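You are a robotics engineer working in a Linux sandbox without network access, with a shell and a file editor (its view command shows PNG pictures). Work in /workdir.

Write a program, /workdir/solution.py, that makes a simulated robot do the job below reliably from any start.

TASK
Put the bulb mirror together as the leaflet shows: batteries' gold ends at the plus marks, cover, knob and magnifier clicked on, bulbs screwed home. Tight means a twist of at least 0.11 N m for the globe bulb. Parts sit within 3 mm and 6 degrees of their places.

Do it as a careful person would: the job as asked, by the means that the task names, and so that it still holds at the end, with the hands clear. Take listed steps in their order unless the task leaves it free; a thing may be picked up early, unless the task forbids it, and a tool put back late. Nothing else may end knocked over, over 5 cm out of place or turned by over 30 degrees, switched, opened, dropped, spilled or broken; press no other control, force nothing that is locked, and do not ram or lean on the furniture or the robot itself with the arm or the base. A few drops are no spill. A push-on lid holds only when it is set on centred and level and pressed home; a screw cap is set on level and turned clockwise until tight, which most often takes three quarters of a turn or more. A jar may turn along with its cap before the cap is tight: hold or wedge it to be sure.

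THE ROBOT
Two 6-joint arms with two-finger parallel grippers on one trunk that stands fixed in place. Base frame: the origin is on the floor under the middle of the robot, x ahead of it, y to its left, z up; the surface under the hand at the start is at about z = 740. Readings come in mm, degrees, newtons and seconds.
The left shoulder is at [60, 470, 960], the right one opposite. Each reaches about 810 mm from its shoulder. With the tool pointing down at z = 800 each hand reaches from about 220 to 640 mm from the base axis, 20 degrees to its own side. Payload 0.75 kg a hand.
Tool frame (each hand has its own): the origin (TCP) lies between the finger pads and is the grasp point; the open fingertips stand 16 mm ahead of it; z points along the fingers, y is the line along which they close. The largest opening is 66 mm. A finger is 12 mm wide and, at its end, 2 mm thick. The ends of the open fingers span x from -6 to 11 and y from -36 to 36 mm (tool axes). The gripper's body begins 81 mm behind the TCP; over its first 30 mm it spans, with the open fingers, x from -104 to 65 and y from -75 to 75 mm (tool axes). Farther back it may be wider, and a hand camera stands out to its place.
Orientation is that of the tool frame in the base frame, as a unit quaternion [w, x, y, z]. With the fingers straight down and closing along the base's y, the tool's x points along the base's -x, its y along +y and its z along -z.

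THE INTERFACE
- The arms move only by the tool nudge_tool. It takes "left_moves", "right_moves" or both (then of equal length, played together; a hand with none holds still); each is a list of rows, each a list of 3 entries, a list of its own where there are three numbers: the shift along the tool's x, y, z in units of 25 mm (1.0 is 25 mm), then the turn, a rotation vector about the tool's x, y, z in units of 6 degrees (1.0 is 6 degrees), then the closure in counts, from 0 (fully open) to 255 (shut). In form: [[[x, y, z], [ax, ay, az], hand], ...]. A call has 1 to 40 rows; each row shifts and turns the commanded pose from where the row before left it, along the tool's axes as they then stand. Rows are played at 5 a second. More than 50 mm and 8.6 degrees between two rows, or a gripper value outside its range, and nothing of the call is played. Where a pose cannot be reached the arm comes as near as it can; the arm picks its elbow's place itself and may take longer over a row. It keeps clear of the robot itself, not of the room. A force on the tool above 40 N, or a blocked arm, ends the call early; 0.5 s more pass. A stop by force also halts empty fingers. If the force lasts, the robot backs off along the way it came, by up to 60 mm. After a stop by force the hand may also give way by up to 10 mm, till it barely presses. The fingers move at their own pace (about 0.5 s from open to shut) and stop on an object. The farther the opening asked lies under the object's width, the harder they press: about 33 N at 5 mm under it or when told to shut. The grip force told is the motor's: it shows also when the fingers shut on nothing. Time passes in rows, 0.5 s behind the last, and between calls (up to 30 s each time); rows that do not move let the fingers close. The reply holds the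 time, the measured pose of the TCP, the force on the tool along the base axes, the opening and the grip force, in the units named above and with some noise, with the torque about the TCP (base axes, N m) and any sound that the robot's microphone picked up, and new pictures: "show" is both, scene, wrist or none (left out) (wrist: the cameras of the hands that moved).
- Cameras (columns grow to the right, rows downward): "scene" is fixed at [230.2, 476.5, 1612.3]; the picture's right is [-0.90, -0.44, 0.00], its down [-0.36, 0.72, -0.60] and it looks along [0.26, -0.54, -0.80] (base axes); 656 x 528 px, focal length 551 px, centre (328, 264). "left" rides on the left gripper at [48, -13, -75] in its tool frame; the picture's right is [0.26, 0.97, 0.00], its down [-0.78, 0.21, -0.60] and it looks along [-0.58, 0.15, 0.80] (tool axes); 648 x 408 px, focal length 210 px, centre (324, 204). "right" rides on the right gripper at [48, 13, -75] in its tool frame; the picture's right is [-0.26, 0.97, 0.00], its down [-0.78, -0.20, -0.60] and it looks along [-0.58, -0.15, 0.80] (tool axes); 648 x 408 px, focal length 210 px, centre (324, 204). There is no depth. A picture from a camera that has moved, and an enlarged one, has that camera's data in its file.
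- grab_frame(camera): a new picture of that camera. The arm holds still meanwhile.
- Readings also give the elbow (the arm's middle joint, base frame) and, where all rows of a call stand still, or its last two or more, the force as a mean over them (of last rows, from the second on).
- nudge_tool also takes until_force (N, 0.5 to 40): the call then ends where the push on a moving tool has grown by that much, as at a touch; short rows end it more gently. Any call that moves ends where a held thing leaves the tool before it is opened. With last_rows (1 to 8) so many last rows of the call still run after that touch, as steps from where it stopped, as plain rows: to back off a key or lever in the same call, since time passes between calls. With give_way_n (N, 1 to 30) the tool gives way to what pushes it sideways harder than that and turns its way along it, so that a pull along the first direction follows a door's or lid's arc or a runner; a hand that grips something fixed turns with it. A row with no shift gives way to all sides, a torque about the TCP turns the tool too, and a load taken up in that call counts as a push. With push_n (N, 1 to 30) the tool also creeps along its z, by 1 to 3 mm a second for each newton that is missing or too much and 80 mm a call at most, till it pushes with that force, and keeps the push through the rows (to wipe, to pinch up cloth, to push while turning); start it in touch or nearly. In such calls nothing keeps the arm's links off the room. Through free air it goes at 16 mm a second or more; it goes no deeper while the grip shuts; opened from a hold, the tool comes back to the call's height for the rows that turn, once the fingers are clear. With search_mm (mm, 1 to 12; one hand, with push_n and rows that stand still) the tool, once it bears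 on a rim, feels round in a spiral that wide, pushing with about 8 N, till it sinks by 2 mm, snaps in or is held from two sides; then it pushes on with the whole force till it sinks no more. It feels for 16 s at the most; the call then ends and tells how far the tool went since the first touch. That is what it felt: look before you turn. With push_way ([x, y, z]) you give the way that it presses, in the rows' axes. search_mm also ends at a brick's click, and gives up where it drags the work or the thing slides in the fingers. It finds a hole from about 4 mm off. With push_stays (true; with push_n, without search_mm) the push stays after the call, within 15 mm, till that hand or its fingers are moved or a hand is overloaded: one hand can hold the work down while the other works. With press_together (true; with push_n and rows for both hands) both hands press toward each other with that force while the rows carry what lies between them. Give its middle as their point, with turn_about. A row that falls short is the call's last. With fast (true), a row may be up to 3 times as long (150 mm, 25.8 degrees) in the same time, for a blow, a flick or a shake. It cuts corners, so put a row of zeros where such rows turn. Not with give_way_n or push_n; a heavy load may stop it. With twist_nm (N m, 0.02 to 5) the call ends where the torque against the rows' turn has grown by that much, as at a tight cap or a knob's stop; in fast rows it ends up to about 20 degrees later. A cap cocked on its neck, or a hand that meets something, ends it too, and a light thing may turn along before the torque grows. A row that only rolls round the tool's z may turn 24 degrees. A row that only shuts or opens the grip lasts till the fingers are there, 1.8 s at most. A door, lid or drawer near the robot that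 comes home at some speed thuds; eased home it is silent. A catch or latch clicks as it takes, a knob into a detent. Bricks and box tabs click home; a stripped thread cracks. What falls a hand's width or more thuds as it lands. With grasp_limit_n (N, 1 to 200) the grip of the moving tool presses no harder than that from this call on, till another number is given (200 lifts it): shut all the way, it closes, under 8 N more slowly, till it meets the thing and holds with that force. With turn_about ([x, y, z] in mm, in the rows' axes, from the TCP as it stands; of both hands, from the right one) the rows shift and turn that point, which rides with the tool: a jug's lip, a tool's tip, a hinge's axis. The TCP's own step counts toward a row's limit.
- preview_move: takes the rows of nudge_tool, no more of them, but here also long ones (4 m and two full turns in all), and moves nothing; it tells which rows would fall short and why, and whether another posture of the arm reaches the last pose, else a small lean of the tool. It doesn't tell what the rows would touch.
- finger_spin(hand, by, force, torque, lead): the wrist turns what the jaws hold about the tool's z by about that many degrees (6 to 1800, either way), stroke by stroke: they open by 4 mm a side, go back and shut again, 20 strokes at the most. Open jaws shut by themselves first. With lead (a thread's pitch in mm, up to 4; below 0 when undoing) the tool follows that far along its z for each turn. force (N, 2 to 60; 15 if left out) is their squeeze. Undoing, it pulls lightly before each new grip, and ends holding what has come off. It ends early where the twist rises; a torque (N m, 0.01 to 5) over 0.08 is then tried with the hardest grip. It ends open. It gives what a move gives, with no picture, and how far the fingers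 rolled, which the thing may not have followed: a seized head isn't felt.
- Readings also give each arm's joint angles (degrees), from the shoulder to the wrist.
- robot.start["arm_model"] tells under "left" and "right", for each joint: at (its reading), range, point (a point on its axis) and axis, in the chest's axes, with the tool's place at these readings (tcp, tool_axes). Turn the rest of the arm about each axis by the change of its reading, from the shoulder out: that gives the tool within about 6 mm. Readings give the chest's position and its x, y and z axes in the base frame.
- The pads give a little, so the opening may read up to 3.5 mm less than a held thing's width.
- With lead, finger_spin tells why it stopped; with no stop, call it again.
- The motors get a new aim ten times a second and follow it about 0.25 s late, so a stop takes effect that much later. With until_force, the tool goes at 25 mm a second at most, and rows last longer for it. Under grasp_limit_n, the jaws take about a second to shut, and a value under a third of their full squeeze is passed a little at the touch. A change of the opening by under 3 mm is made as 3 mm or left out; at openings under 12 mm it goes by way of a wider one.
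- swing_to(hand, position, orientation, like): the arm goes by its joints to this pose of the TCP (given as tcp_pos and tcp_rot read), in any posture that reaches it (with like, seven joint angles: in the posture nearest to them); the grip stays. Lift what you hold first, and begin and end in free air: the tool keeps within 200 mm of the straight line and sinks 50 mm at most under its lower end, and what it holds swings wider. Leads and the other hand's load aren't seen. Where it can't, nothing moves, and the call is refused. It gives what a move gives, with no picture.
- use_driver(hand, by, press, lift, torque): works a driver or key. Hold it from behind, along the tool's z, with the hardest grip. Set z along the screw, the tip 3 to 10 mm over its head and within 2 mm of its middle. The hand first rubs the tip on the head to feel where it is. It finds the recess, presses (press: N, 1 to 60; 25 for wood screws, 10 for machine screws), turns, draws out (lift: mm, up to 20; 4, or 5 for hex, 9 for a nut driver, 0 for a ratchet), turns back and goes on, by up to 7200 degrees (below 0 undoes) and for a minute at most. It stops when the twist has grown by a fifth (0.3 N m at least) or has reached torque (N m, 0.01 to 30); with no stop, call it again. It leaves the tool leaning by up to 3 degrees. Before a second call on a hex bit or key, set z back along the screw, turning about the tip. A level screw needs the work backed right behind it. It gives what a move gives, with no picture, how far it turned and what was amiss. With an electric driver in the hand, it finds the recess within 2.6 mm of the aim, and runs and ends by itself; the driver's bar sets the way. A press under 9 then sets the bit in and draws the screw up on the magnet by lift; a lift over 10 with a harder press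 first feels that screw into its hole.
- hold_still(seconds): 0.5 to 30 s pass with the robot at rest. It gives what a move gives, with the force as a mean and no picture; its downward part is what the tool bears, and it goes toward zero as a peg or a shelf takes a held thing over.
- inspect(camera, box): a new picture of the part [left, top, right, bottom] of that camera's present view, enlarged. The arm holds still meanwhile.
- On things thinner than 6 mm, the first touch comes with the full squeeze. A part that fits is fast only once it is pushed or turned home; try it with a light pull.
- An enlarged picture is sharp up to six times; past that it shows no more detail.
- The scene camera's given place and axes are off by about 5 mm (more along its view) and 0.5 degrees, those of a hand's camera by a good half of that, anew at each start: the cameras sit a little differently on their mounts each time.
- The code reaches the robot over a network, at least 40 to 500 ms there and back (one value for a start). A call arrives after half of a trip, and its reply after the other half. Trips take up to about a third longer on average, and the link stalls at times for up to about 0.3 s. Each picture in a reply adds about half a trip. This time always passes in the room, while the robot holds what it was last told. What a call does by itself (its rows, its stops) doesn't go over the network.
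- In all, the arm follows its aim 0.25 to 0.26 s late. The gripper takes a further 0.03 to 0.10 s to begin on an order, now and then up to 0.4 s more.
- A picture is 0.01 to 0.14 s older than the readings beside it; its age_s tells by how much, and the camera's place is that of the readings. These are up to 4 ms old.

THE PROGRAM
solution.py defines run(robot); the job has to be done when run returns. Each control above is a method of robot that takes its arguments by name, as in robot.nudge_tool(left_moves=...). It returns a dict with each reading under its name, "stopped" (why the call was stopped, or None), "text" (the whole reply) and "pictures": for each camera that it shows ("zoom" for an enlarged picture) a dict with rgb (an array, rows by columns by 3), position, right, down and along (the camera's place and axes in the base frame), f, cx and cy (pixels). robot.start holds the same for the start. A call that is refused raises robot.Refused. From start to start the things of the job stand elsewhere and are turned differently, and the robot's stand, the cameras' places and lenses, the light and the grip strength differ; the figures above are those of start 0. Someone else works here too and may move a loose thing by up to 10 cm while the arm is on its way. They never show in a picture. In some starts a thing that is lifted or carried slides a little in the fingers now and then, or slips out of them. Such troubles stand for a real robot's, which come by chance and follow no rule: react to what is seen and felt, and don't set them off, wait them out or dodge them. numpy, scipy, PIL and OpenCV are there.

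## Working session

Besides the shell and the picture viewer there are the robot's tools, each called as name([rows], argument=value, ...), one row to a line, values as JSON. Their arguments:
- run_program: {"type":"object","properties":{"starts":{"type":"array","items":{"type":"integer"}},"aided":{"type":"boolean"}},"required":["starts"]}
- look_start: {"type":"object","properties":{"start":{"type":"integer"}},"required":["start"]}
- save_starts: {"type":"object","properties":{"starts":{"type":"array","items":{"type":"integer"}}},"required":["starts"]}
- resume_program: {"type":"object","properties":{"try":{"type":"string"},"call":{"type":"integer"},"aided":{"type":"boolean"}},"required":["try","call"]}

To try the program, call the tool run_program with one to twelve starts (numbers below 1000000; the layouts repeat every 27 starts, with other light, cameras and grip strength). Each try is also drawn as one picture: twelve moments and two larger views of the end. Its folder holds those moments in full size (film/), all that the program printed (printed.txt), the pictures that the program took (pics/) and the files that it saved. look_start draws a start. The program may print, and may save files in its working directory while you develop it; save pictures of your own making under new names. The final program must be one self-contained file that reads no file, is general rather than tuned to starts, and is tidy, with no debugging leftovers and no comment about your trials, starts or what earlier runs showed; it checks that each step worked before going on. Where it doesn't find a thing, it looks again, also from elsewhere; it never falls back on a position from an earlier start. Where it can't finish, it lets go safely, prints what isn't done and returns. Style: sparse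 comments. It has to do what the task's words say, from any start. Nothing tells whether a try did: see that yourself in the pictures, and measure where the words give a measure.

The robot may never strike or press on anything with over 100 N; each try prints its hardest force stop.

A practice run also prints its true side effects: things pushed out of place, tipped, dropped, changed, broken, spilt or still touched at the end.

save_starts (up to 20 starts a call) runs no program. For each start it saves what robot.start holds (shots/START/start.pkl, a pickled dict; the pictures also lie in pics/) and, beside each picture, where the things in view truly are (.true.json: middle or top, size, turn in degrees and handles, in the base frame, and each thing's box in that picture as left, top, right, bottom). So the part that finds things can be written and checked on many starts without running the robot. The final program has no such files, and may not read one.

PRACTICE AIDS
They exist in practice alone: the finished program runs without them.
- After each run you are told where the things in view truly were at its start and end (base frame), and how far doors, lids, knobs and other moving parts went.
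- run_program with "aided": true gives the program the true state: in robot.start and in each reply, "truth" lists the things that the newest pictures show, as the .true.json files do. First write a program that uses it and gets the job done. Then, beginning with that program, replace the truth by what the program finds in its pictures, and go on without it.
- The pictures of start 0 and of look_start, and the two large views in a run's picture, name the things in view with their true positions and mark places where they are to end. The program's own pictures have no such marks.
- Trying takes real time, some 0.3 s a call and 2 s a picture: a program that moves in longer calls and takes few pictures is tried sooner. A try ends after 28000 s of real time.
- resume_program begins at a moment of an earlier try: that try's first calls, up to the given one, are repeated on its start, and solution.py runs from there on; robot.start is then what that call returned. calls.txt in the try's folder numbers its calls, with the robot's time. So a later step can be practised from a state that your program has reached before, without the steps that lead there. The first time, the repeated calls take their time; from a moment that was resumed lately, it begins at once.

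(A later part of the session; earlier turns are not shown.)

```bash
cd /workdir; tools/lg 015_start0 330
```

```text
[3 5.0] plan 3.9725373179649406 [26.9 39.08 76.73 3.13 39.07 -1.99] [35.89 48.85 103.37 3.06 55.91 7.16] tilt 0.0
[10 17.3] grasp [-0.1 -0.0 0.4] rot [0.1 0.0 0.2] F [-0.7 -0.7 2] w 44.9
[11 18.5] shut [-0.0 -0.0 0.1] rot [-0.1 0.1 0.2] F [-3.3 -1.8 3.7] w 27.0
[12 20.7] truth dimmer knob [388.0, -292.0, 803.0] -58.0 1 [795.0, 811.0]
[17 29.0] above [0.7 0.0 9.4] rot [0.1 -0.1 0.1] F [2.3 3.0 -0.2] w 27.0
[18 29.0] truth dimmer knob [436.0, -186.0, 784.0] -58.0 0 [776.0, 792.0]
[19 37.2] text: nudge_tool the right tool went since the first touch: [-4.2, -0.1, -9.5] | heard: snap | stopped in row 3 (right hand): it sank and bears again, or is held from two sides; the commanded pose is now the measured one
[19 37.2] searched [-0.2 -0.6 -1.2] rot [0.6 -1.1 -0.3] F [-2.0 -1.0 3.9] w 27.0
[21 40.7] truth dimmer knob [433.0, -185.0, 774.0] -58.0 0 [766.0, 782.0]
[26 47.1] bear5 [-0.4 -0.4 -0.6] rot [-0.2 0.0 -0] F [2.7 1.8 10.8] w 0.0
[27 48.1] bear10 [-0.3 -0.4 -0.6] rot [-0.2 0.0 -0] F [3.2 2.2 17.7] w 0.0
[28 49.1] bear15 [-0.3 -0.5 -0.6] rot [-0.2 0.0 -0] F [5.8 3.6 22.4] w 0.0
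[29 50.1] bear20 [-0.3 -0.7 -0.7] rot [-0.0 0.0 -0.1] F [8.3 5.2 28.5] w 0.0
[30 51.1] bear25 [-0.3 -0.9 -0.7] rot [0.2 -0.2 -0.1] F [9.9 6.9 34.9] w 0.0
[31 52.6] text: nudge_tool stopped in row 1 (right hand): the force on the tool passed its limit at 41 N (the readings are from after the stop); the commanded pose is now the measured one
[31 52.6] bear30 [-1.3 0.1 -1] rot [0.2 -0.3 -0] F [1.0 2.3 0.5] w 0.0
[32 54.8] truth dimmer knob [433.0, -185.0, 774.0] -58.0 0 [766.0, 782.0]
[32 54.8] truth bulb mirror [525.0, -100.0, 762.0] -90.0 0 [740.0, 784.0]
[32 54.8] plan -1.4573706882048205 [-5.05 44.84 91.69 -4.75 21.68 12.84] [25.26 45.93 99.95 6.7 28.54 -6.29] tilt 26.999999999999996
[41 70.0] grasp [0.9 -0.4 0.8] rot [-0.1 -0.2 -0] F [1.6 -0.2 -0.8] w 55.7
[42 71.7] shut [0.4 -0.1 0.7] rot [0.0 0.0 0.1] F [0.6 0.0 -0.1] w 35.1
[43 73.9] truth globe bulb [579.0, -515.0, 824.0] -85.0 0 [793.0, 854.0]
[51 85.9] above [0.2 -0.0 18.5] rot [0.1 -0.1 0.1] F [0.6 -0.1 -0.3] w 35.1
[52 85.9] truth globe bulb [551.0, -218.0, 818.0] -45.0 0 [787.0, 849.0]
[53 87.5] d+13 [0.7 -0.2 12.9] rot [0.2 0.1 -0] F [-2.3 -0.7 4.5] w 35.1
[54 88.5] d+9 [1.4 1.0 13] rot [0.3 -0.6 -0.2] F [-1.7 -1.8 7.8] w 35.1
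[55 89.5] d+5 [1.9 1.3 12.7] rot [0.1 -0.8 -0.1] F [-3.2 -1.0 9.3] w 35.1
[56 90.6] d+1 [2.6 1.6 12.1] rot [0.4 -0.9 -0] F [-3.7 -2.0 11.7] w 35.1
[57 90.6] truth globe bulb [553.0, -216.0, 812.0] -45.0 4 [780.0, 844.0]
[59 94.4] truth globe bulb [550.0, -218.0, 805.0] -45.0 0 [775.0, 836.0]
[60 97.2] truth globe bulb [550.0, -218.0, 805.0] -45.0 0 [775.0, 836.0]
[64 101.9] regrasp [-0.6 -0.3 -0.8] rot [-0.3 0.1 0.2] F [-3.3 -1.3 -1] w 54.2
[65 159.0] text: finger_spin fingers rolled: 360.0 | strokes: 4
[65 159.0] spin [0.8 2.3 -8.7] rot [-0.6 -0.2 1.8] F [1.7 0.0 1.5] w 66.1
[66 159.0] truth globe bulb [549.0, -218.0, 802.0] -46.0 0 [772.0, 833.0]
[67 196.0] text: finger_spin fingers rolled: 360.0 | strokes: 4
[67 196.0] spin [-2.2 -0.6 -10.5] rot [-0.9 0.3 -1.8] F [2.2 1.0 0.1] w 66.1
[68 196.0] truth globe bulb [549.0, -218.0, 800.0] -46.0 0 [769.0, 830.0]
[69 244.6] text: finger_spin fingers rolled: 331.0 | strokes: 6 | stopped: the twist at the wrist rose to the torque asked for
[69 244.6] spin [-2.9 -1.6 -20] rot [-1.1 -0.6 -45] F [0.7 0.3 0.1] w 50.2
[70 244.6] truth globe bulb [547.0, -219.0, 797.0] -42.0 0 [766.0, 827.0]
[71 258.4] text: finger_spin fingers rolled: 0.0 | strokes: 2 | stopped: the twist at the wrist rose to the torque asked for
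[71 258.4] spin [-3.4 -1.5 -20.1] rot [-1.1 -0.6 -47.7] F [-0.6 -0.2 0.4] w 48.1
[72 258.4] truth globe bulb [547.0, -219.0, 797.0] -42.0 0 [766.0, 827.0]
[73 272.2] text: finger_spin fingers rolled: 0.0 | strokes: 2 | stopped: the twist at the wrist rose to the torque asked for
[73 272.2] spin [-3.8 -1.1 -19.9] rot [-1.1 -0.4 -50.7] F [-0.8 -0.1 -1] w 48.1
[74 272.2] truth globe bulb [547.0, -219.0, 797.0] -43.0 0 [766.0, 827.0]
[77 279.8] plan 0.6388466977409544 [-42.81 53.11 103.35 -15.63 60.99 -47.55] [-49.71 75.8 155.43 -11.99 70.56 -139.5] tilt 14.0
[84 292.7] grasp [1.0 0.5 -0.7] rot [-0.1 -0.0 -0] F [0.2 0.3 -1.4] w 31.9
[85 294.1] shut [1.1 0.1 -0.3] rot [-0.1 -0.0 -0] F [2.4 -1.3 -0.3] w 12.8
[86 296.3] truth battery [350.0, 133.0, 798.0] -170.0 0 [791.0, 805.0]
[94 309.7] above [-2.2 1.9 11.9] rot [0.5 0.4 -0] F [-2.7 4.6 0.3] w 12.8
[95 309.7] truth battery [431.0, -39.0, 788.0] -90.0 1 [780.0, 796.0]
[96 311.2] d+10 [1.8 -1.8 11.1] rot [-0.2 -0.4 0.1] F [0.4 1.4 4] w 12.8
[97 312.2] d+6 [2.2 -0.7 7.1] rot [-0.3 -0.3 0.1] F [0.0 -0.4 0.7] w 12.8
[98 313.2] d+3 [0.3 -0.7 4.3] rot [-0.2 -0.0 -0.2] F [-8.9 10.9 5.4] w 12.8
[99 314.2] bear4 [-1.1 -0.2 1.4] rot [0.2 0.4 -0.3] F [-3.7 2.4 8.7] w 12.8
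[100 315.4] text: nudge_tool heard: snap
[100 315.4] bear8 [-1.5 -0.4 -0.7] rot [-0.1 0.3 -0.3] F [0.1 -2.4 13.4] w 12.8
[101 316.4] bear12 [-1.4 -0.3 -0.7] rot [-0.3 0.2 -0.3] F [8.6 -12.9 19.5] w 12.8
[104 320.9] truth battery [432.0, -41.0, 776.0] -90.0 1 [769.0, 784.0]
[108 325.8] bear5 [1.0 -1.0 1] rot [-0.3 -0.0 -0] F [-2.2 1.4 10.7] w 0.0
[109 326.8] bear10 [0.9 -1.2 0.9] rot [-0.2 0.0 0.1] F [0.3 -1.5 14.5] w 0.0
[110 327.9] bear15 [0.7 -1.0 0.7] rot [-0.4 0.2 0.2] F [11.8 -15.4 23] w 0.0
[111 328.9] bear20 [0.4 -0.7 0.9] rot [-0.3 0.3 0.2] F [1.3 -3.6 21.2] w 0.0
[112 330.1] text: nudge_tool stopped in row 1 (left hand): the force on the tool passed its limit at 40 N (the readings are from after the stop); the commanded pose is now the measured one
[112 330.1] bear25 [0.1 0.4 1.3] rot [-0.1 0.4 0.2] F [-2.4 2.5 0.3] w 0.0
[113 331.8] text: nudge_tool stopped in row 2 (left hand): the force on the tool passed its limit at 40 N (the readings are from after the stop); the commanded pose is now the measured one
[113 331.8] bear30 [-1.5 0.8 1.1] rot [-0.5 0.3 0.3] F [-1.7 0.9 3.5] w 0.0
[114 334.2] truth battery [432.0, -41.0, 776.0] -91.0 15 [767.0, 785.0]
[114 334.2] truth bulb mirror [523.0, -101.0, 762.0] -91.0 0 [740.0, 784.0]
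[114 334.2] plan -3.4613984955629022 [-51.03 61.96 114.43 42.58 41.01 92.97] [-49.12 75.86 149.5 -30.75 51.53 -127.5] tilt 34.00000000000001
[124 357.2] grasp [2.8 -6.3 20.3] rot [-1.5 -1.3 0.2] F [-18.2 15.2 26.8] w 30.2
[125 358.4] shut [2.2 -4.5 9.4] rot [-0.7 -0.8 -0.3] F [-6.9 3.2 17] w 11.0
[126 360.3] text: nudge_tool stopped in row 3 (left hand): the held thing left the tool; the commanded pose is now the measured one
[126 360.3] truth battery [492.0, 69.0, 747.0] 2.0 11 [739.0, 756.0]
[137 383.2] above [1.2 1.0 17.3] rot [0.1 -0.1 0.1] F [-1.8 2.5 -2.8] w 0.0
[138 383.2] truth battery [432.0, -41.0, 776.0] -91.0 15 [767.0, 785.0]
[139 384.9] d+10 [-2.4 0.1 5.1] rot [0.4 0.2 0] F [-0.7 1.5 1.5] w 0.0
[140 385.9] d+6 [0.3 -0.2 2.9] rot [0.0 0.4 0] F [-7.2 6.8 1.6] w 0.0
[141 386.9] d+3 [0.1 0.5 1.7] rot [0.2 0.5 0] F [7.7 -7.1 -2.3] w 0.0
[142 387.9] bear4 [-3.6 5.0 -9.4] rot [0.9 1.0 -0.2] F [4.6 -2.8 8.1] w 0.0
[143 388.9] bear8 [-3.5 4.5 -9.3] rot [0.4 0.9 -0] F [0.7 3.1 17] w 0.0
[144 390.0] bear12 [-3.4 4.5 -9.3] rot [0.4 0.9 0] F [0.4 2.5 22.9] w 0.0
[147 394.8] truth battery [432.0, -42.0, 776.0] -91.0 15 [767.0, 785.0]
[151 399.8] bear5 [-4.8 4.2 -10.7] rot [1.0 0.9 -0.2] F [1.8 -2.1 5.7] w 0.0
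[152 400.7] bear10 [-4.8 4.2 -10.8] rot [0.9 1.0 -0.1] F [9.0 -10.8 12.2] w 0.0
[153 401.7] bear15 [-5.0 4.3 -10.7] rot [0.8 0.8 0.2] F [9.7 -13.7 15.5] w 0.0
[154 402.7] bear20 [-4.9 4.6 -10.7] rot [0.7 1.0 0.3] F [10.6 -13.3 20.4] w 0.0
[155 403.7] bear25 [-4.8 4.6 -10.6] rot [0.7 1.3 0.3] F [2.5 -5.9 21.5] w 0.0
[156 404.7] bear30 [-4.9 4.6 -10.8] rot [0.6 1.7 0.6] F [15.4 -19.0 31.7] w 0.0
[157 407.3] truth battery [432.0, -41.0, 776.0] -91.0 15 [767.0, 785.0]
[157 407.3] truth bulb mirror [523.0, -101.0, 762.0] -91.0 0 [740.0, 784.0]
[157 407.3] plan -1.287783696077657 [-38.82 61.69 120.33 11.16 80.78 27.64] [-49.4 75.13 152.0 -20.22 60.79 -134.95] tilt 23.99999999999999
[164 423.8] grasp [-0.5 -0.3 -1.1] rot [0.0 0.1 0.2] F [-4.6 4.6 1.7] w 46.1
[165 425.5] shut [-0.6 -0.2 -1.8] rot [0.3 0.1 0.2] F [-4.0 2.6 1.4] w 28.1
[166 427.6] truth battery cover [436.0, 217.0, 809.0] 106.0 1 [797.0, 820.0]
[174 443.6] above [0.3 -0.0 17.8] rot [-0.1 -0.1 0.2] F [4.5 -3.6 -0.6] w 28.1
[175 443.6] truth battery cover [434.0, -69.0, 794.0] -90.0 1 [783.0, 805.0]
[176 445.3] d+15 [0.9 -1.3 16.4] rot [-0.3 -0.1 0.3] F [-6.1 7.1 0.3] w 28.1
[177 446.3] d+10 [0.2 -0.8 10.1] rot [0.1 0.2 0.2] F [-5.3 6.5 1.2] w 28.1
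[178 447.3] d+6 [0.4 -1.0 10.1] rot [0.0 0.1 0.2] F [-5.2 4.5 1.7] w 28.1
[179 448.3] d+3 [0.0 -2.1 10] rot [-0.3 0.1 0.1] F [0.6 0.7 5.4] w 28.1
[180 449.3] bear4 [-0.2 -0.8 9.5] rot [-0.3 0.7 0.3] F [-1.8 -0.7 3.6] w 28.1
[181 450.3] bear8 [-2.7 0.8 2.3] rot [0.6 0.5 -0.5] F [6.0 -9.4 8] w 28.1
[182 451.5] text: nudge_tool heard: snap
[182 451.5] bear12 [-2.5 0.3 -0] rot [0.1 0.2 -0.4] F [1.7 -5.2 15.3] w 28.1
[185 456.1] truth battery cover [432.0, -69.0, 777.0] -90.0 0 [766.0, 788.0]
[189 461.4] bear5 [-1.0 0.4 1.2] rot [-0.2 -0.1 -0] F [5.6 -7.7 14] w 0.0
[190 462.4] bear10 [-0.9 0.4 1.2] rot [-0.3 0.2 -0.2] F [-1.7 1.4 14.8] w 0.0
[191 463.4] bear15 [-0.9 0.5 1.1] rot [-0.3 0.2 -0.2] F [5.2 -7.6 21] w 0.0
[192 464.4] bear20 [-0.9 0.5 1.1] rot [-0.1 0.3 -0.1] F [2.5 -4.2 22.9] w 0.0
[193 465.4] bear25 [-0.8 0.5 1.1] rot [-0.1 0.4 0.1] F [2.7 -5.0 29.6] w 0.0
[194 466.8] text: nudge_tool stopped in row 1 (left hand): the force on the tool passed its limit at 46 N (the readings are from after the stop); the commanded pose is now the measured one
[194 466.8] bear30 [-0.6 0.8 1.6] rot [-0.2 0.4 0.2] F [-1.7 1.7 0.2] w 0.0
[195 469.2] truth battery cover [431.0, -69.0, 777.0] -90.0 0 [766.0, 788.0]
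[195 469.2] truth bulb mirror [523.0, -101.0, 762.0] -91.0 0 [740.0, 784.0]
```

```bash
cd /workdir && ls -la . src tools runs && cat build.sh && cat src/a_geom.py src/b_view.py
```

```text
.:
total 112
drwxr-xr-x  8 agent agent  4096 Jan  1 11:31 .
drwxr-xr-x 22 root  root   4096 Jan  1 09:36 ..
-rwxr-xr-x  1 agent agent   312 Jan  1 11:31 build.sh
drwxr-xr-x  2 agent agent  4096 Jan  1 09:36 pics
drwxr-xr-x 21 agent agent  4096 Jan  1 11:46 runs
drwxr-xr-x 29 agent agent  4096 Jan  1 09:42 shots
-rw-r--r--  1 agent agent 73077 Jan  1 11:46 solution.py
drwxr-xr-x  2 agent agent  4096 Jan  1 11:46 src
drwxr-xr-x  3 agent agent  4096 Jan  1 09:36 start0
drwxr-xr-x  2 agent agent  4096 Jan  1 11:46 tools

runs:
total 84
drwxr-xr-x 21 agent agent 4096 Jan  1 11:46 .
drwxr-xr-x  8 agent agent 4096 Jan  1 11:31 ..
drwxr-xr-x  4 agent agent 4096 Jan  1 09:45 003_start7
drwxr-xr-x  4 agent agent 4096 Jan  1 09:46 004_start7
drwxr-xr-x  3 agent agent 4096 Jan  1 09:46 005_start7
drwxr-xr-x  4 agent agent 4096 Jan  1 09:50 006_start0
drwxr-xr-x  4 agent agent 4096 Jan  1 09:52 007_start0
drwxr-xr-x  4 agent agent 4096 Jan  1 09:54 008_start0
drwxr-xr-x  4 agent agent 4096 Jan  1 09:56 009_start10
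drwxr-xr-x  4 agent agent 4096 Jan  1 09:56 009_start22
drwxr-xr-x  4 agent agent 4096 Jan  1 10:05 010_start0
drwxr-xr-x  4 agent agent 4096 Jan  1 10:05 010_start15
drwxr-xr-x  4 agent agent 4096 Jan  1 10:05 010_start24
drwxr-xr-x  4 agent agent 4096 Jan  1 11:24 011_start0
drwxr-xr-x  4 agent agent 4096 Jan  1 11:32 012_start0
drwxr-xr-x  4 agent agent 4096 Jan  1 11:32 012_start11
drwxr-xr-x  4 agent agent 4096 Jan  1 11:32 012_start23
drwxr-xr-x  4 agent agent 4096 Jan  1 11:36 013_start0
drwxr-xr-x  4 agent agent 4096 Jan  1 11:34 013_start23
drwxr-xr-x  4 agent agent 4096 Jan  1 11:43 014_start0
drwxr-xr-x  4 agent agent 4096 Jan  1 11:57 015_start0

src:
total 132
drwxr-xr-x 2 agent agent  4096 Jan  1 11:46 .
drwxr-xr-x 8 agent agent  4096 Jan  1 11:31 ..
-rw-r--r-- 1 agent agent  2374 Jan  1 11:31 a_geom.py
-rw-r--r-- 1 agent agent 11497 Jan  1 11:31 b_view.py
-rw-r--r-- 1 agent agent  4917 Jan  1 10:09 c_models.py
-rw-r--r-- 1 agent agent  9786 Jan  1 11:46 d_arm.py
-rw-r--r-- 1 agent agent  3840 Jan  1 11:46 dev.py
-rw-r--r-- 1 agent agent  9592 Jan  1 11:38 e_rig.py
-rw-r--r-- 1 agent agent  6158 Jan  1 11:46 exp.py
-rw-r--r-- 1 agent agent 31071 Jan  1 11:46 exp2.py
-rw-r--r-- 1 agent agent 24913 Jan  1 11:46 state0.py
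-rw-r--r-- 1 agent agent  2324 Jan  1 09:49 x_core.py

tools:
total 56
drwxr-xr-x 2 agent agent 4096 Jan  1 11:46 .
drwxr-xr-x 8 agent agent 4096 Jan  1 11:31 ..
-rw-r--r-- 1 agent agent 4909 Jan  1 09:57 ba.py
-rw-r--r-- 1 agent agent 1822 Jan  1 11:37 dv.py
-rw-r--r-- 1 agent agent 2756 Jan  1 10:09 ev1.py
-rw-r--r-- 1 agent agent  887 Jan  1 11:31 fake.py
-rw-r--r-- 1 agent agent 2324 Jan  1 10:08 fing.py
-rw-r--r-- 1 agent agent 1491 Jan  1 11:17 kin1.py
-rw-r--r-- 1 agent agent 2019 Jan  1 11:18 kin2.py
-rwxr-xr-x 1 agent agent  126 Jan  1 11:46 lg
-rwxr-xr-x 1 agent agent  606 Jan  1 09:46 mont.py
-rw-r--r-- 1 agent agent 1291 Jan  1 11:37 stiff.py
-rw-r--r-- 1 agent agent 1231 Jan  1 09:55 vis0.py
#!/bin/bash
# usage: build.sh exp|dev|final
cd /workdir
case $1 in
 exp) cat src/[a-w]_*.py src/dev.py src/${2:-exp}.py > solution.py;;
 dev) cat src/[a-w]_*.py src/dev.py src/dev_run.py > solution.py;;
 final) cat src/[a-w]_*.py > solution.py;;
esac
python -c "import ast;ast.parse(open('solution.py').read())"
"""Assembles the bulb mirror: batteries, cover, knob, magnifier, then the six bulbs."""
import math

import cv2
import numpy as np
from numpy.linalg import inv, norm
from scipy.spatial.transform import Rotation

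EX, EY, EZ = np.eye(3)
TABLE = 740.0
CHANCE = np.random.default_rng(0)


# ---------------------------------------------------------------- geometry (mm, degrees)

def rot(vector):
    vector = np.radians(np.asarray(vector, float))
    size = norm(vector, axis=-1)[..., None, None]
    cross = np.cross(np.eye(3), vector[..., None, :])
    return np.eye(3) + np.sinc(size / math.pi) * cross + np.sinc(size / math.tau) ** 2 / 2 * cross @ cross


def rotvec(matrix):
    return np.degrees(Rotation.from_matrix(matrix[..., :3, :3]).as_rotvec())


def pose(turn=np.eye(3), place=(0, 0, 0)):
    turn, place = np.asarray(turn, float), np.asarray(place, float)
    out = np.zeros(np.broadcast_shapes(turn.shape[:-2], place.shape[:-1]) + (4, 4))
    out[..., :3, :3], out[..., :3, 3], out[..., 3, 3] = turn, place, 1
    return out


def shift(*place):
    return pose(place=place[0] if len(place) == 1 else place)


def moved(step):
    """The pose of a step: three turns, then three shifts."""
    step = np.asarray(step, float)
    return pose(rot(step[..., :3]), step[..., 3:])


def step_of(frame):
    return np.concatenate([rotvec(frame), frame[..., :3, 3]], -1)


def apply(frame, points):
    place = frame[..., None, :3, 3] if frame.ndim > 2 else frame[:3, 3]
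    return np.asarray(points, float) @ frame[..., :3, :3].swapaxes(-1, -2) + place


def slopes_of(function, x, nudge=0.01):
    return np.column_stack([(function(x + d) - function(x - d)) / (2 * nudge) for d in nudge * np.eye(len(x))])


def unit(v):
    v = np.asarray(v, float)
    return v / np.maximum(norm(v, axis=-1, keepdims=True), 1e-9)


def angle(a, b):
    return np.degrees(np.arccos(np.clip((unit(a) * unit(b)).sum(-1), -1, 1)))


def wrap(degrees):
    return (degrees + 180) % 360 - 180


def heading(v):
    return np.degrees(np.arctan2(v[..., 1], v[..., 0]))


def swing(a, b):
    """The least rotation that takes direction a to direction b."""
    return rot(unit(np.cross(a, np.add(b, [1e-7, 2e-7, 0]))) * angle(a, b)[..., None])


def about(axis, degrees):
    return rot(np.multiply.outer(degrees, axis))


def flat(x, y, z, turn):
    return pose(about(EZ, turn), [x, y, z])


# ---------------------------------------------------------------- pictures and edge fitting

CELL = 5.0
GROUND = np.stack(np.meshgrid(np.arange(230, 860, CELL), np.arange(-760, 560, CELL), [TABLE], indexing="ij"), -1)[:, :, 0]


def ramp(x, low, high):
    return np.clip((x - low) / (high - low), 0, 1)


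class View:
    """A picture with its camera. Colours are told apart against the table's colour."""

    def __init__(self, picture, frame=None, balance=(1, 1, 1)):
        self.frame = self.given(picture) if frame is None else frame
        self.f = picture["f"]
        self.centre = np.array([picture["cx"], picture["cy"]]) - 0.5
        self.raw = picture["rgb"]
        self.height, self.width = self.raw.shape[:2]
        self.image = cv2.GaussianBlur(self.raw.astype("f4"), (0, 0), 0.8)
        self.free = np.ones(self.raw.shape[:2], "f4")
        self.balance = np.array(balance, "f4")

    @staticmethod
    def given(picture):
        u, _, v = np.linalg.svd(np.column_stack([picture[k] for k in ("right", "down", "along")]))
        return pose(u @ v, picture["position"])

    @property
    def eye(self):
        return self.frame[:3, 3]

    def depth(self, points):
        return (points - self.eye) @ self.frame[:3, 2]

    def project(self, points):
        local = (points - self.eye) @ self.frame[:3, :3]
        return self.centre + self.f * local[..., :2] / np.maximum(local[..., 2:], 1.0)

    def ray(self, pixels):
        slant = (np.asarray(pixels, float) - self.centre) / self.f
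        return np.concatenate([slant, np.ones_like(slant[..., :1])], -1) @ self.frame[:3, :3].T

    def on_plane(self, pixels, z):
        ray = self.ray(pixels)
        return self.eye + ray * (z - self.eye[2]) / np.minimum(ray[..., 2:], -1e-3)

    @staticmethod
    def read(layer, pixels):
        listed = np.clip(pixels, -9, 9000).astype("f4").reshape(-1, 2)
        padded = np.pad(listed, ((0, -len(listed) % 256 or 256), (0, 0))).reshape(-1, 256, 2)
        values = cv2.remap(layer, padded, None, cv2.INTER_LINEAR, borderValue=0)
        return values.reshape((-1,) + layer.shape[2:])[:len(listed)].reshape(pixels.shape[:-1] + layer.shape[2:])

    def sees(self, points):
        return self.read(self.free, self.project(points)) * (self.depth(points) > 15) > 0.99

    def hide(self, points, margin=2):
        """Leaves the outline of these points out of all fits."""
        points = points[self.depth(points) > 3]
        if len(points) > 2:
            hull = cv2.convexHull(np.clip(self.project(points), -2e4, 2e4).round().astype("i4"))
            cv2.fillConvexPoly(self.free, hull, 0)
            cv2.polylines(self.free, [hull], True, 0, max(1, int(2 * margin)))

    def table_colour(self):
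        colours = self.read(self.image, self.project(GROUND[GROUND[..., 0] > 350])) + 4
        red = np.log(colours[:, 0] / colours[:, 1])
        colours = colours[(colours[:, 1] > 95) & (colours[:, 1] < 225) & (red > -0.25) & (red < 0.07)]
        return np.median(colours / colours[:, 1:2], axis=0)

    def hues(self, colours):
        """Redness and blueness as log ratios to green, and brightness."""
        logs = np.log((colours + 4) / self.balance)
        return logs[..., 0] - logs[..., 1], logs[..., 2] - logs[..., 1], colours[..., 1]

    def likeness(self, kind, colours):
        red, blue, light = self.hues(colours)
        if kind == "copper":
            return ramp(red, 0.12, 0.22) * ramp(red - blue, 0.22, 0.38) * ramp(blue + red, -0.2, -0.08) * ramp(light, 25, 45)
        if kind == "white":
            return ramp(red, -0.03, 0.02) * ramp(red - blue, 0.26, 0.16) * ramp(light, 95, 135)
        if kind == "cream":
            return ramp(red, -0.02, 0.03) * ramp(blue, -0.015, -0.05) * ramp(red, 0.26, 0.19) * ramp(light, 95, 135)
        if kind == "navy":
            return ramp(blue, 0.1, 0.22) * ramp(red, -0.5, -0.38)
        if kind == "gold":
            return ramp(blue + 0.6 * red, -0.17, -0.33) * ramp(red, 0.05, 0.13) * ramp(light, 30, 50)
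        if kind == "teal":
            return ramp(red, -0.13, -0.25) * ramp(blue, 0.16, 0.08)
        if kind == "grey":
            return ramp(red, -0.03, 0.03) * ramp(red - blue, 0.3, 0.2)
        if kind == "table":
            return ramp(abs(red), 0.075, 0.045) * ramp(abs(blue), 0.07, 0.04) * ramp(light, 55, 80)
        if kind == "dark":
            return ramp(light, 105, 75) * ramp(red, -0.12, -0.04) * ramp(abs(blue), 0.25, 0.15)
        return np.ones_like(light)

    def layer(self, kind):
        return (self.likeness(kind, self.image) * self.free).astype("f4")


def outline(view, points, spacing):
    """Evenly spaced points on the outline of a convex body, each with the way the outline runs."""
    pixels = view.project(points)
    ring = cv2.convexHull(pixels.astype("f4"), clockwise=True, returnPoints=False)[:, 0]
    a, b = ring, np.roll(ring, -1)
    lengths = norm(pixels[b] - pixels[a], axis=1) + 1e-6
    ends = np.cumsum(lengths)
    marks = np.linspace(0, ends[-1], int(np.clip(ends[-1] / spacing, 16, 160)), endpoint=False) + 1e-3
    k = np.minimum(np.searchsorted(ends, marks), len(ends) - 1)
    share = 1 - (ends[k] - marks) / lengths[k]
    way = points[b[k]] - points[a[k]]
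    return points[a[k]] + way * share[:, None], unit(way)


def find_edges(view, points, ways, style, span):
    """Looks across each model edge for the picture's edge.

    style = (colour inside, colour outside, weights of the step in red, green and blue going out).
    """
    inside, outside, step = style
    pixels = view.project(points)
    along = unit(view.project(points + 0.05 * ways) - pixels)
    out = np.column_stack([-along[:, 1], along[:, 0]])
    steps = np.arange(-2 * span - 8, 2 * span + 9) / 2
    line = pixels[:, None] + out[:, None] * steps[:, None]
    colours = sum(view.read(view.image, line + k * along[:, None]) for k in (-1.2, 0, 1.2)) / 3
    free = view.read(view.free, line) > 0.99
    change = colours[:, 10:-6] - colours[:, 6:-10]
    contrast = change @ step if step else norm(change, axis=2) / 1.7
    within, beyond = view.likeness(inside, colours), 1.0
    if outside == "other":
        beyond = 1 - 0.9 * np.minimum(within[:, 12:-4], within[:, 15:-1])
    elif outside:
        beyond = view.likeness(outside, colours)
        beyond = np.maximum(beyond[:, 12:-4], beyond[:, 15:-1])
    within = np.maximum.reduce([within[:, 1:-15], within[:, 3:-13], within[:, 5:-11]])
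    peak = np.zeros_like(contrast, bool)
    peak[:, 1:-1] = (contrast[:, 1:-1] >= contrast[:, :-2]) & (contrast[:, 1:-1] > contrast[:, 2:])
    offsets = steps[8:-8]
    score = np.sqrt(np.clip(contrast - 4, 0, 50)) * within * beyond * (1 - 0.45 * (offsets / span) ** 2)
    score *= peak & free[:, 4:-12] & free[:, 12:-4]
    rows, k = np.arange(len(points)), np.clip(score.argmax(1), 1, len(offsets) - 2)
    a, b, c = contrast[rows, k - 1], contrast[rows, k], contrast[rows, k + 1]
    offset = offsets[k] + 0.5 * np.clip(0.5 * (c - a) / np.maximum(2 * b - a - c, 1e-6), -1, 1)
    seen = view.sees(points)
    return pixels + out * offset[:, None], out, seen & (score[rows, k] > 0.8), seen


def spread_of(slack):
    return slack if np.ndim(slack) == 2 else np.diag(np.square(slack, dtype=float))


class Fit:
    """The pose of a model that best lays its edges on those of one or more views.

    slack: how far the guess may be off, in degrees about and mm along the model's axes.
    """

    def __init__(self, views, model, guess, slack, spans=(8, 5, 3, 2), start=None):
        self.pose = guess if start is None else start
        prior = inv(spread_of(slack))
        for span in spans:
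            pairs = self._match(views, model, span)
            for _ in range(3):
                slopes, errors = self._errors(pairs)
                weights = 1 / (1 + (errors / (0.3 * span)) ** 2) ** 2
                self.firmness = 0.35 * (slopes.T * weights) @ slopes / (0.25 * span) ** 2 + prior
                pull = 0.35 * (slopes.T * weights) @ errors / (0.25 * span) ** 2
                pull -= prior @ step_of(inv(guess) @ self.pose)
                self.pose = self.pose @ moved(np.linalg.solve(self.firmness, pull))
        errors = self._errors(pairs)[1]
        self.hits = int((abs(errors) < 0.55 * spans[-1]).sum())
        self.share = self.hits / max(self.seen, 1)

    def _match(self, views, model, span):
        pairs, self.seen = [], 0
        for view in views:
            for points, ways, style in model(view, self.pose):
                if len(points):
                    found, out, good, seen = find_edges(view, points, ways, style, span)
                    self.seen += int(seen.sum())
                    pairs.append((view, apply(inv(self.pose), points[good]), found[good], out[good]))
        return pairs

    def _errors(self, pairs):
        slopes, errors = [np.zeros((0, 6))], [np.zeros(0)]
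        for view, local, found, out in pairs:
            points = apply(self.pose, local)
            pixels = view.project(points)
            tilt = -((pixels - view.centre) * out).sum(1, keepdims=True)
            push = np.hstack([view.f * out, tilt]) / view.depth(points)[:, None]
            push = push @ view.frame[:3, :3].T @ self.pose[:3, :3]
            slopes.append(np.hstack([np.radians(np.cross(local, push)), push]))
            errors.append(((found - pixels) * out).sum(1))
        return np.vstack(slopes), np.concatenate(errors)

    def doubt(self, point=(0, 0, 0)):
        """Spread in mm of a model point, along the model's axes."""
        slope = np.hstack([np.radians(np.cross(np.eye(3), point)).T, np.eye(3)])
        return np.sqrt(np.diag(slope @ inv(self.firmness) @ slope.T))


def search(view, probes, guess, slack, count=500, rounds=6):
    """The pose near the guess at which model points fall best on their colours, and its score.

    probes: (points, layer, weight), each layer being 1 on its colour and 0 off it.
    """
    probes = [(points, (2 * layer - 1) * view.free, weight) for points, layer, weight in probes]
    prior = spread_of(slack)
    middle, spread = np.zeros(6), prior
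    for _ in range(rounds):
        steps = CHANCE.multivariate_normal(middle, spread, count)
        steps[0] = middle
        poses = guess @ moved(steps)
        score = -0.004 * (steps @ inv(prior) * steps).sum(1)
        for points, layer, weight in probes:
            score += weight * view.read(layer, view.project(apply(poses, points))).mean(1)
        best = steps[np.argsort(-score)[:count // 14]]
        middle, spread = best.mean(0), 1.3 * np.cov(best.T) + prior * 1e-3
    return poses[score.argmax()], score.max() / sum(weight for _, _, weight in probes)


def sweep(view, probes, z):
    """The level pose, anywhere on the table, at which model points fall best on their colours."""
    pixels = view.project(GROUND + (z - TABLE) * EZ)
    maps = [view.read((2 * layer - 1) * view.free, pixels) for _, layer, _ in probes]
    found = []
    for turn in range(0, 360, 10):
        score = 0
        for (points, _, weight), ground in zip(probes, maps):
            kernel = np.zeros((87, 87), "f4")
            cells = (points @ about(EZ, turn).T / CELL).round().astype(int) + 43
            np.add.at(kernel, (cells[:, 0], cells[:, 1]), weight / len(points))
            score = score + cv2.filter2D(ground, -1, kernel, borderType=cv2.BORDER_CONSTANT)
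        found.append((score.max(), *GROUND.reshape(-1, 3)[score.argmax(), :2], z, turn))
    return flat(*max(found)[1:])
```

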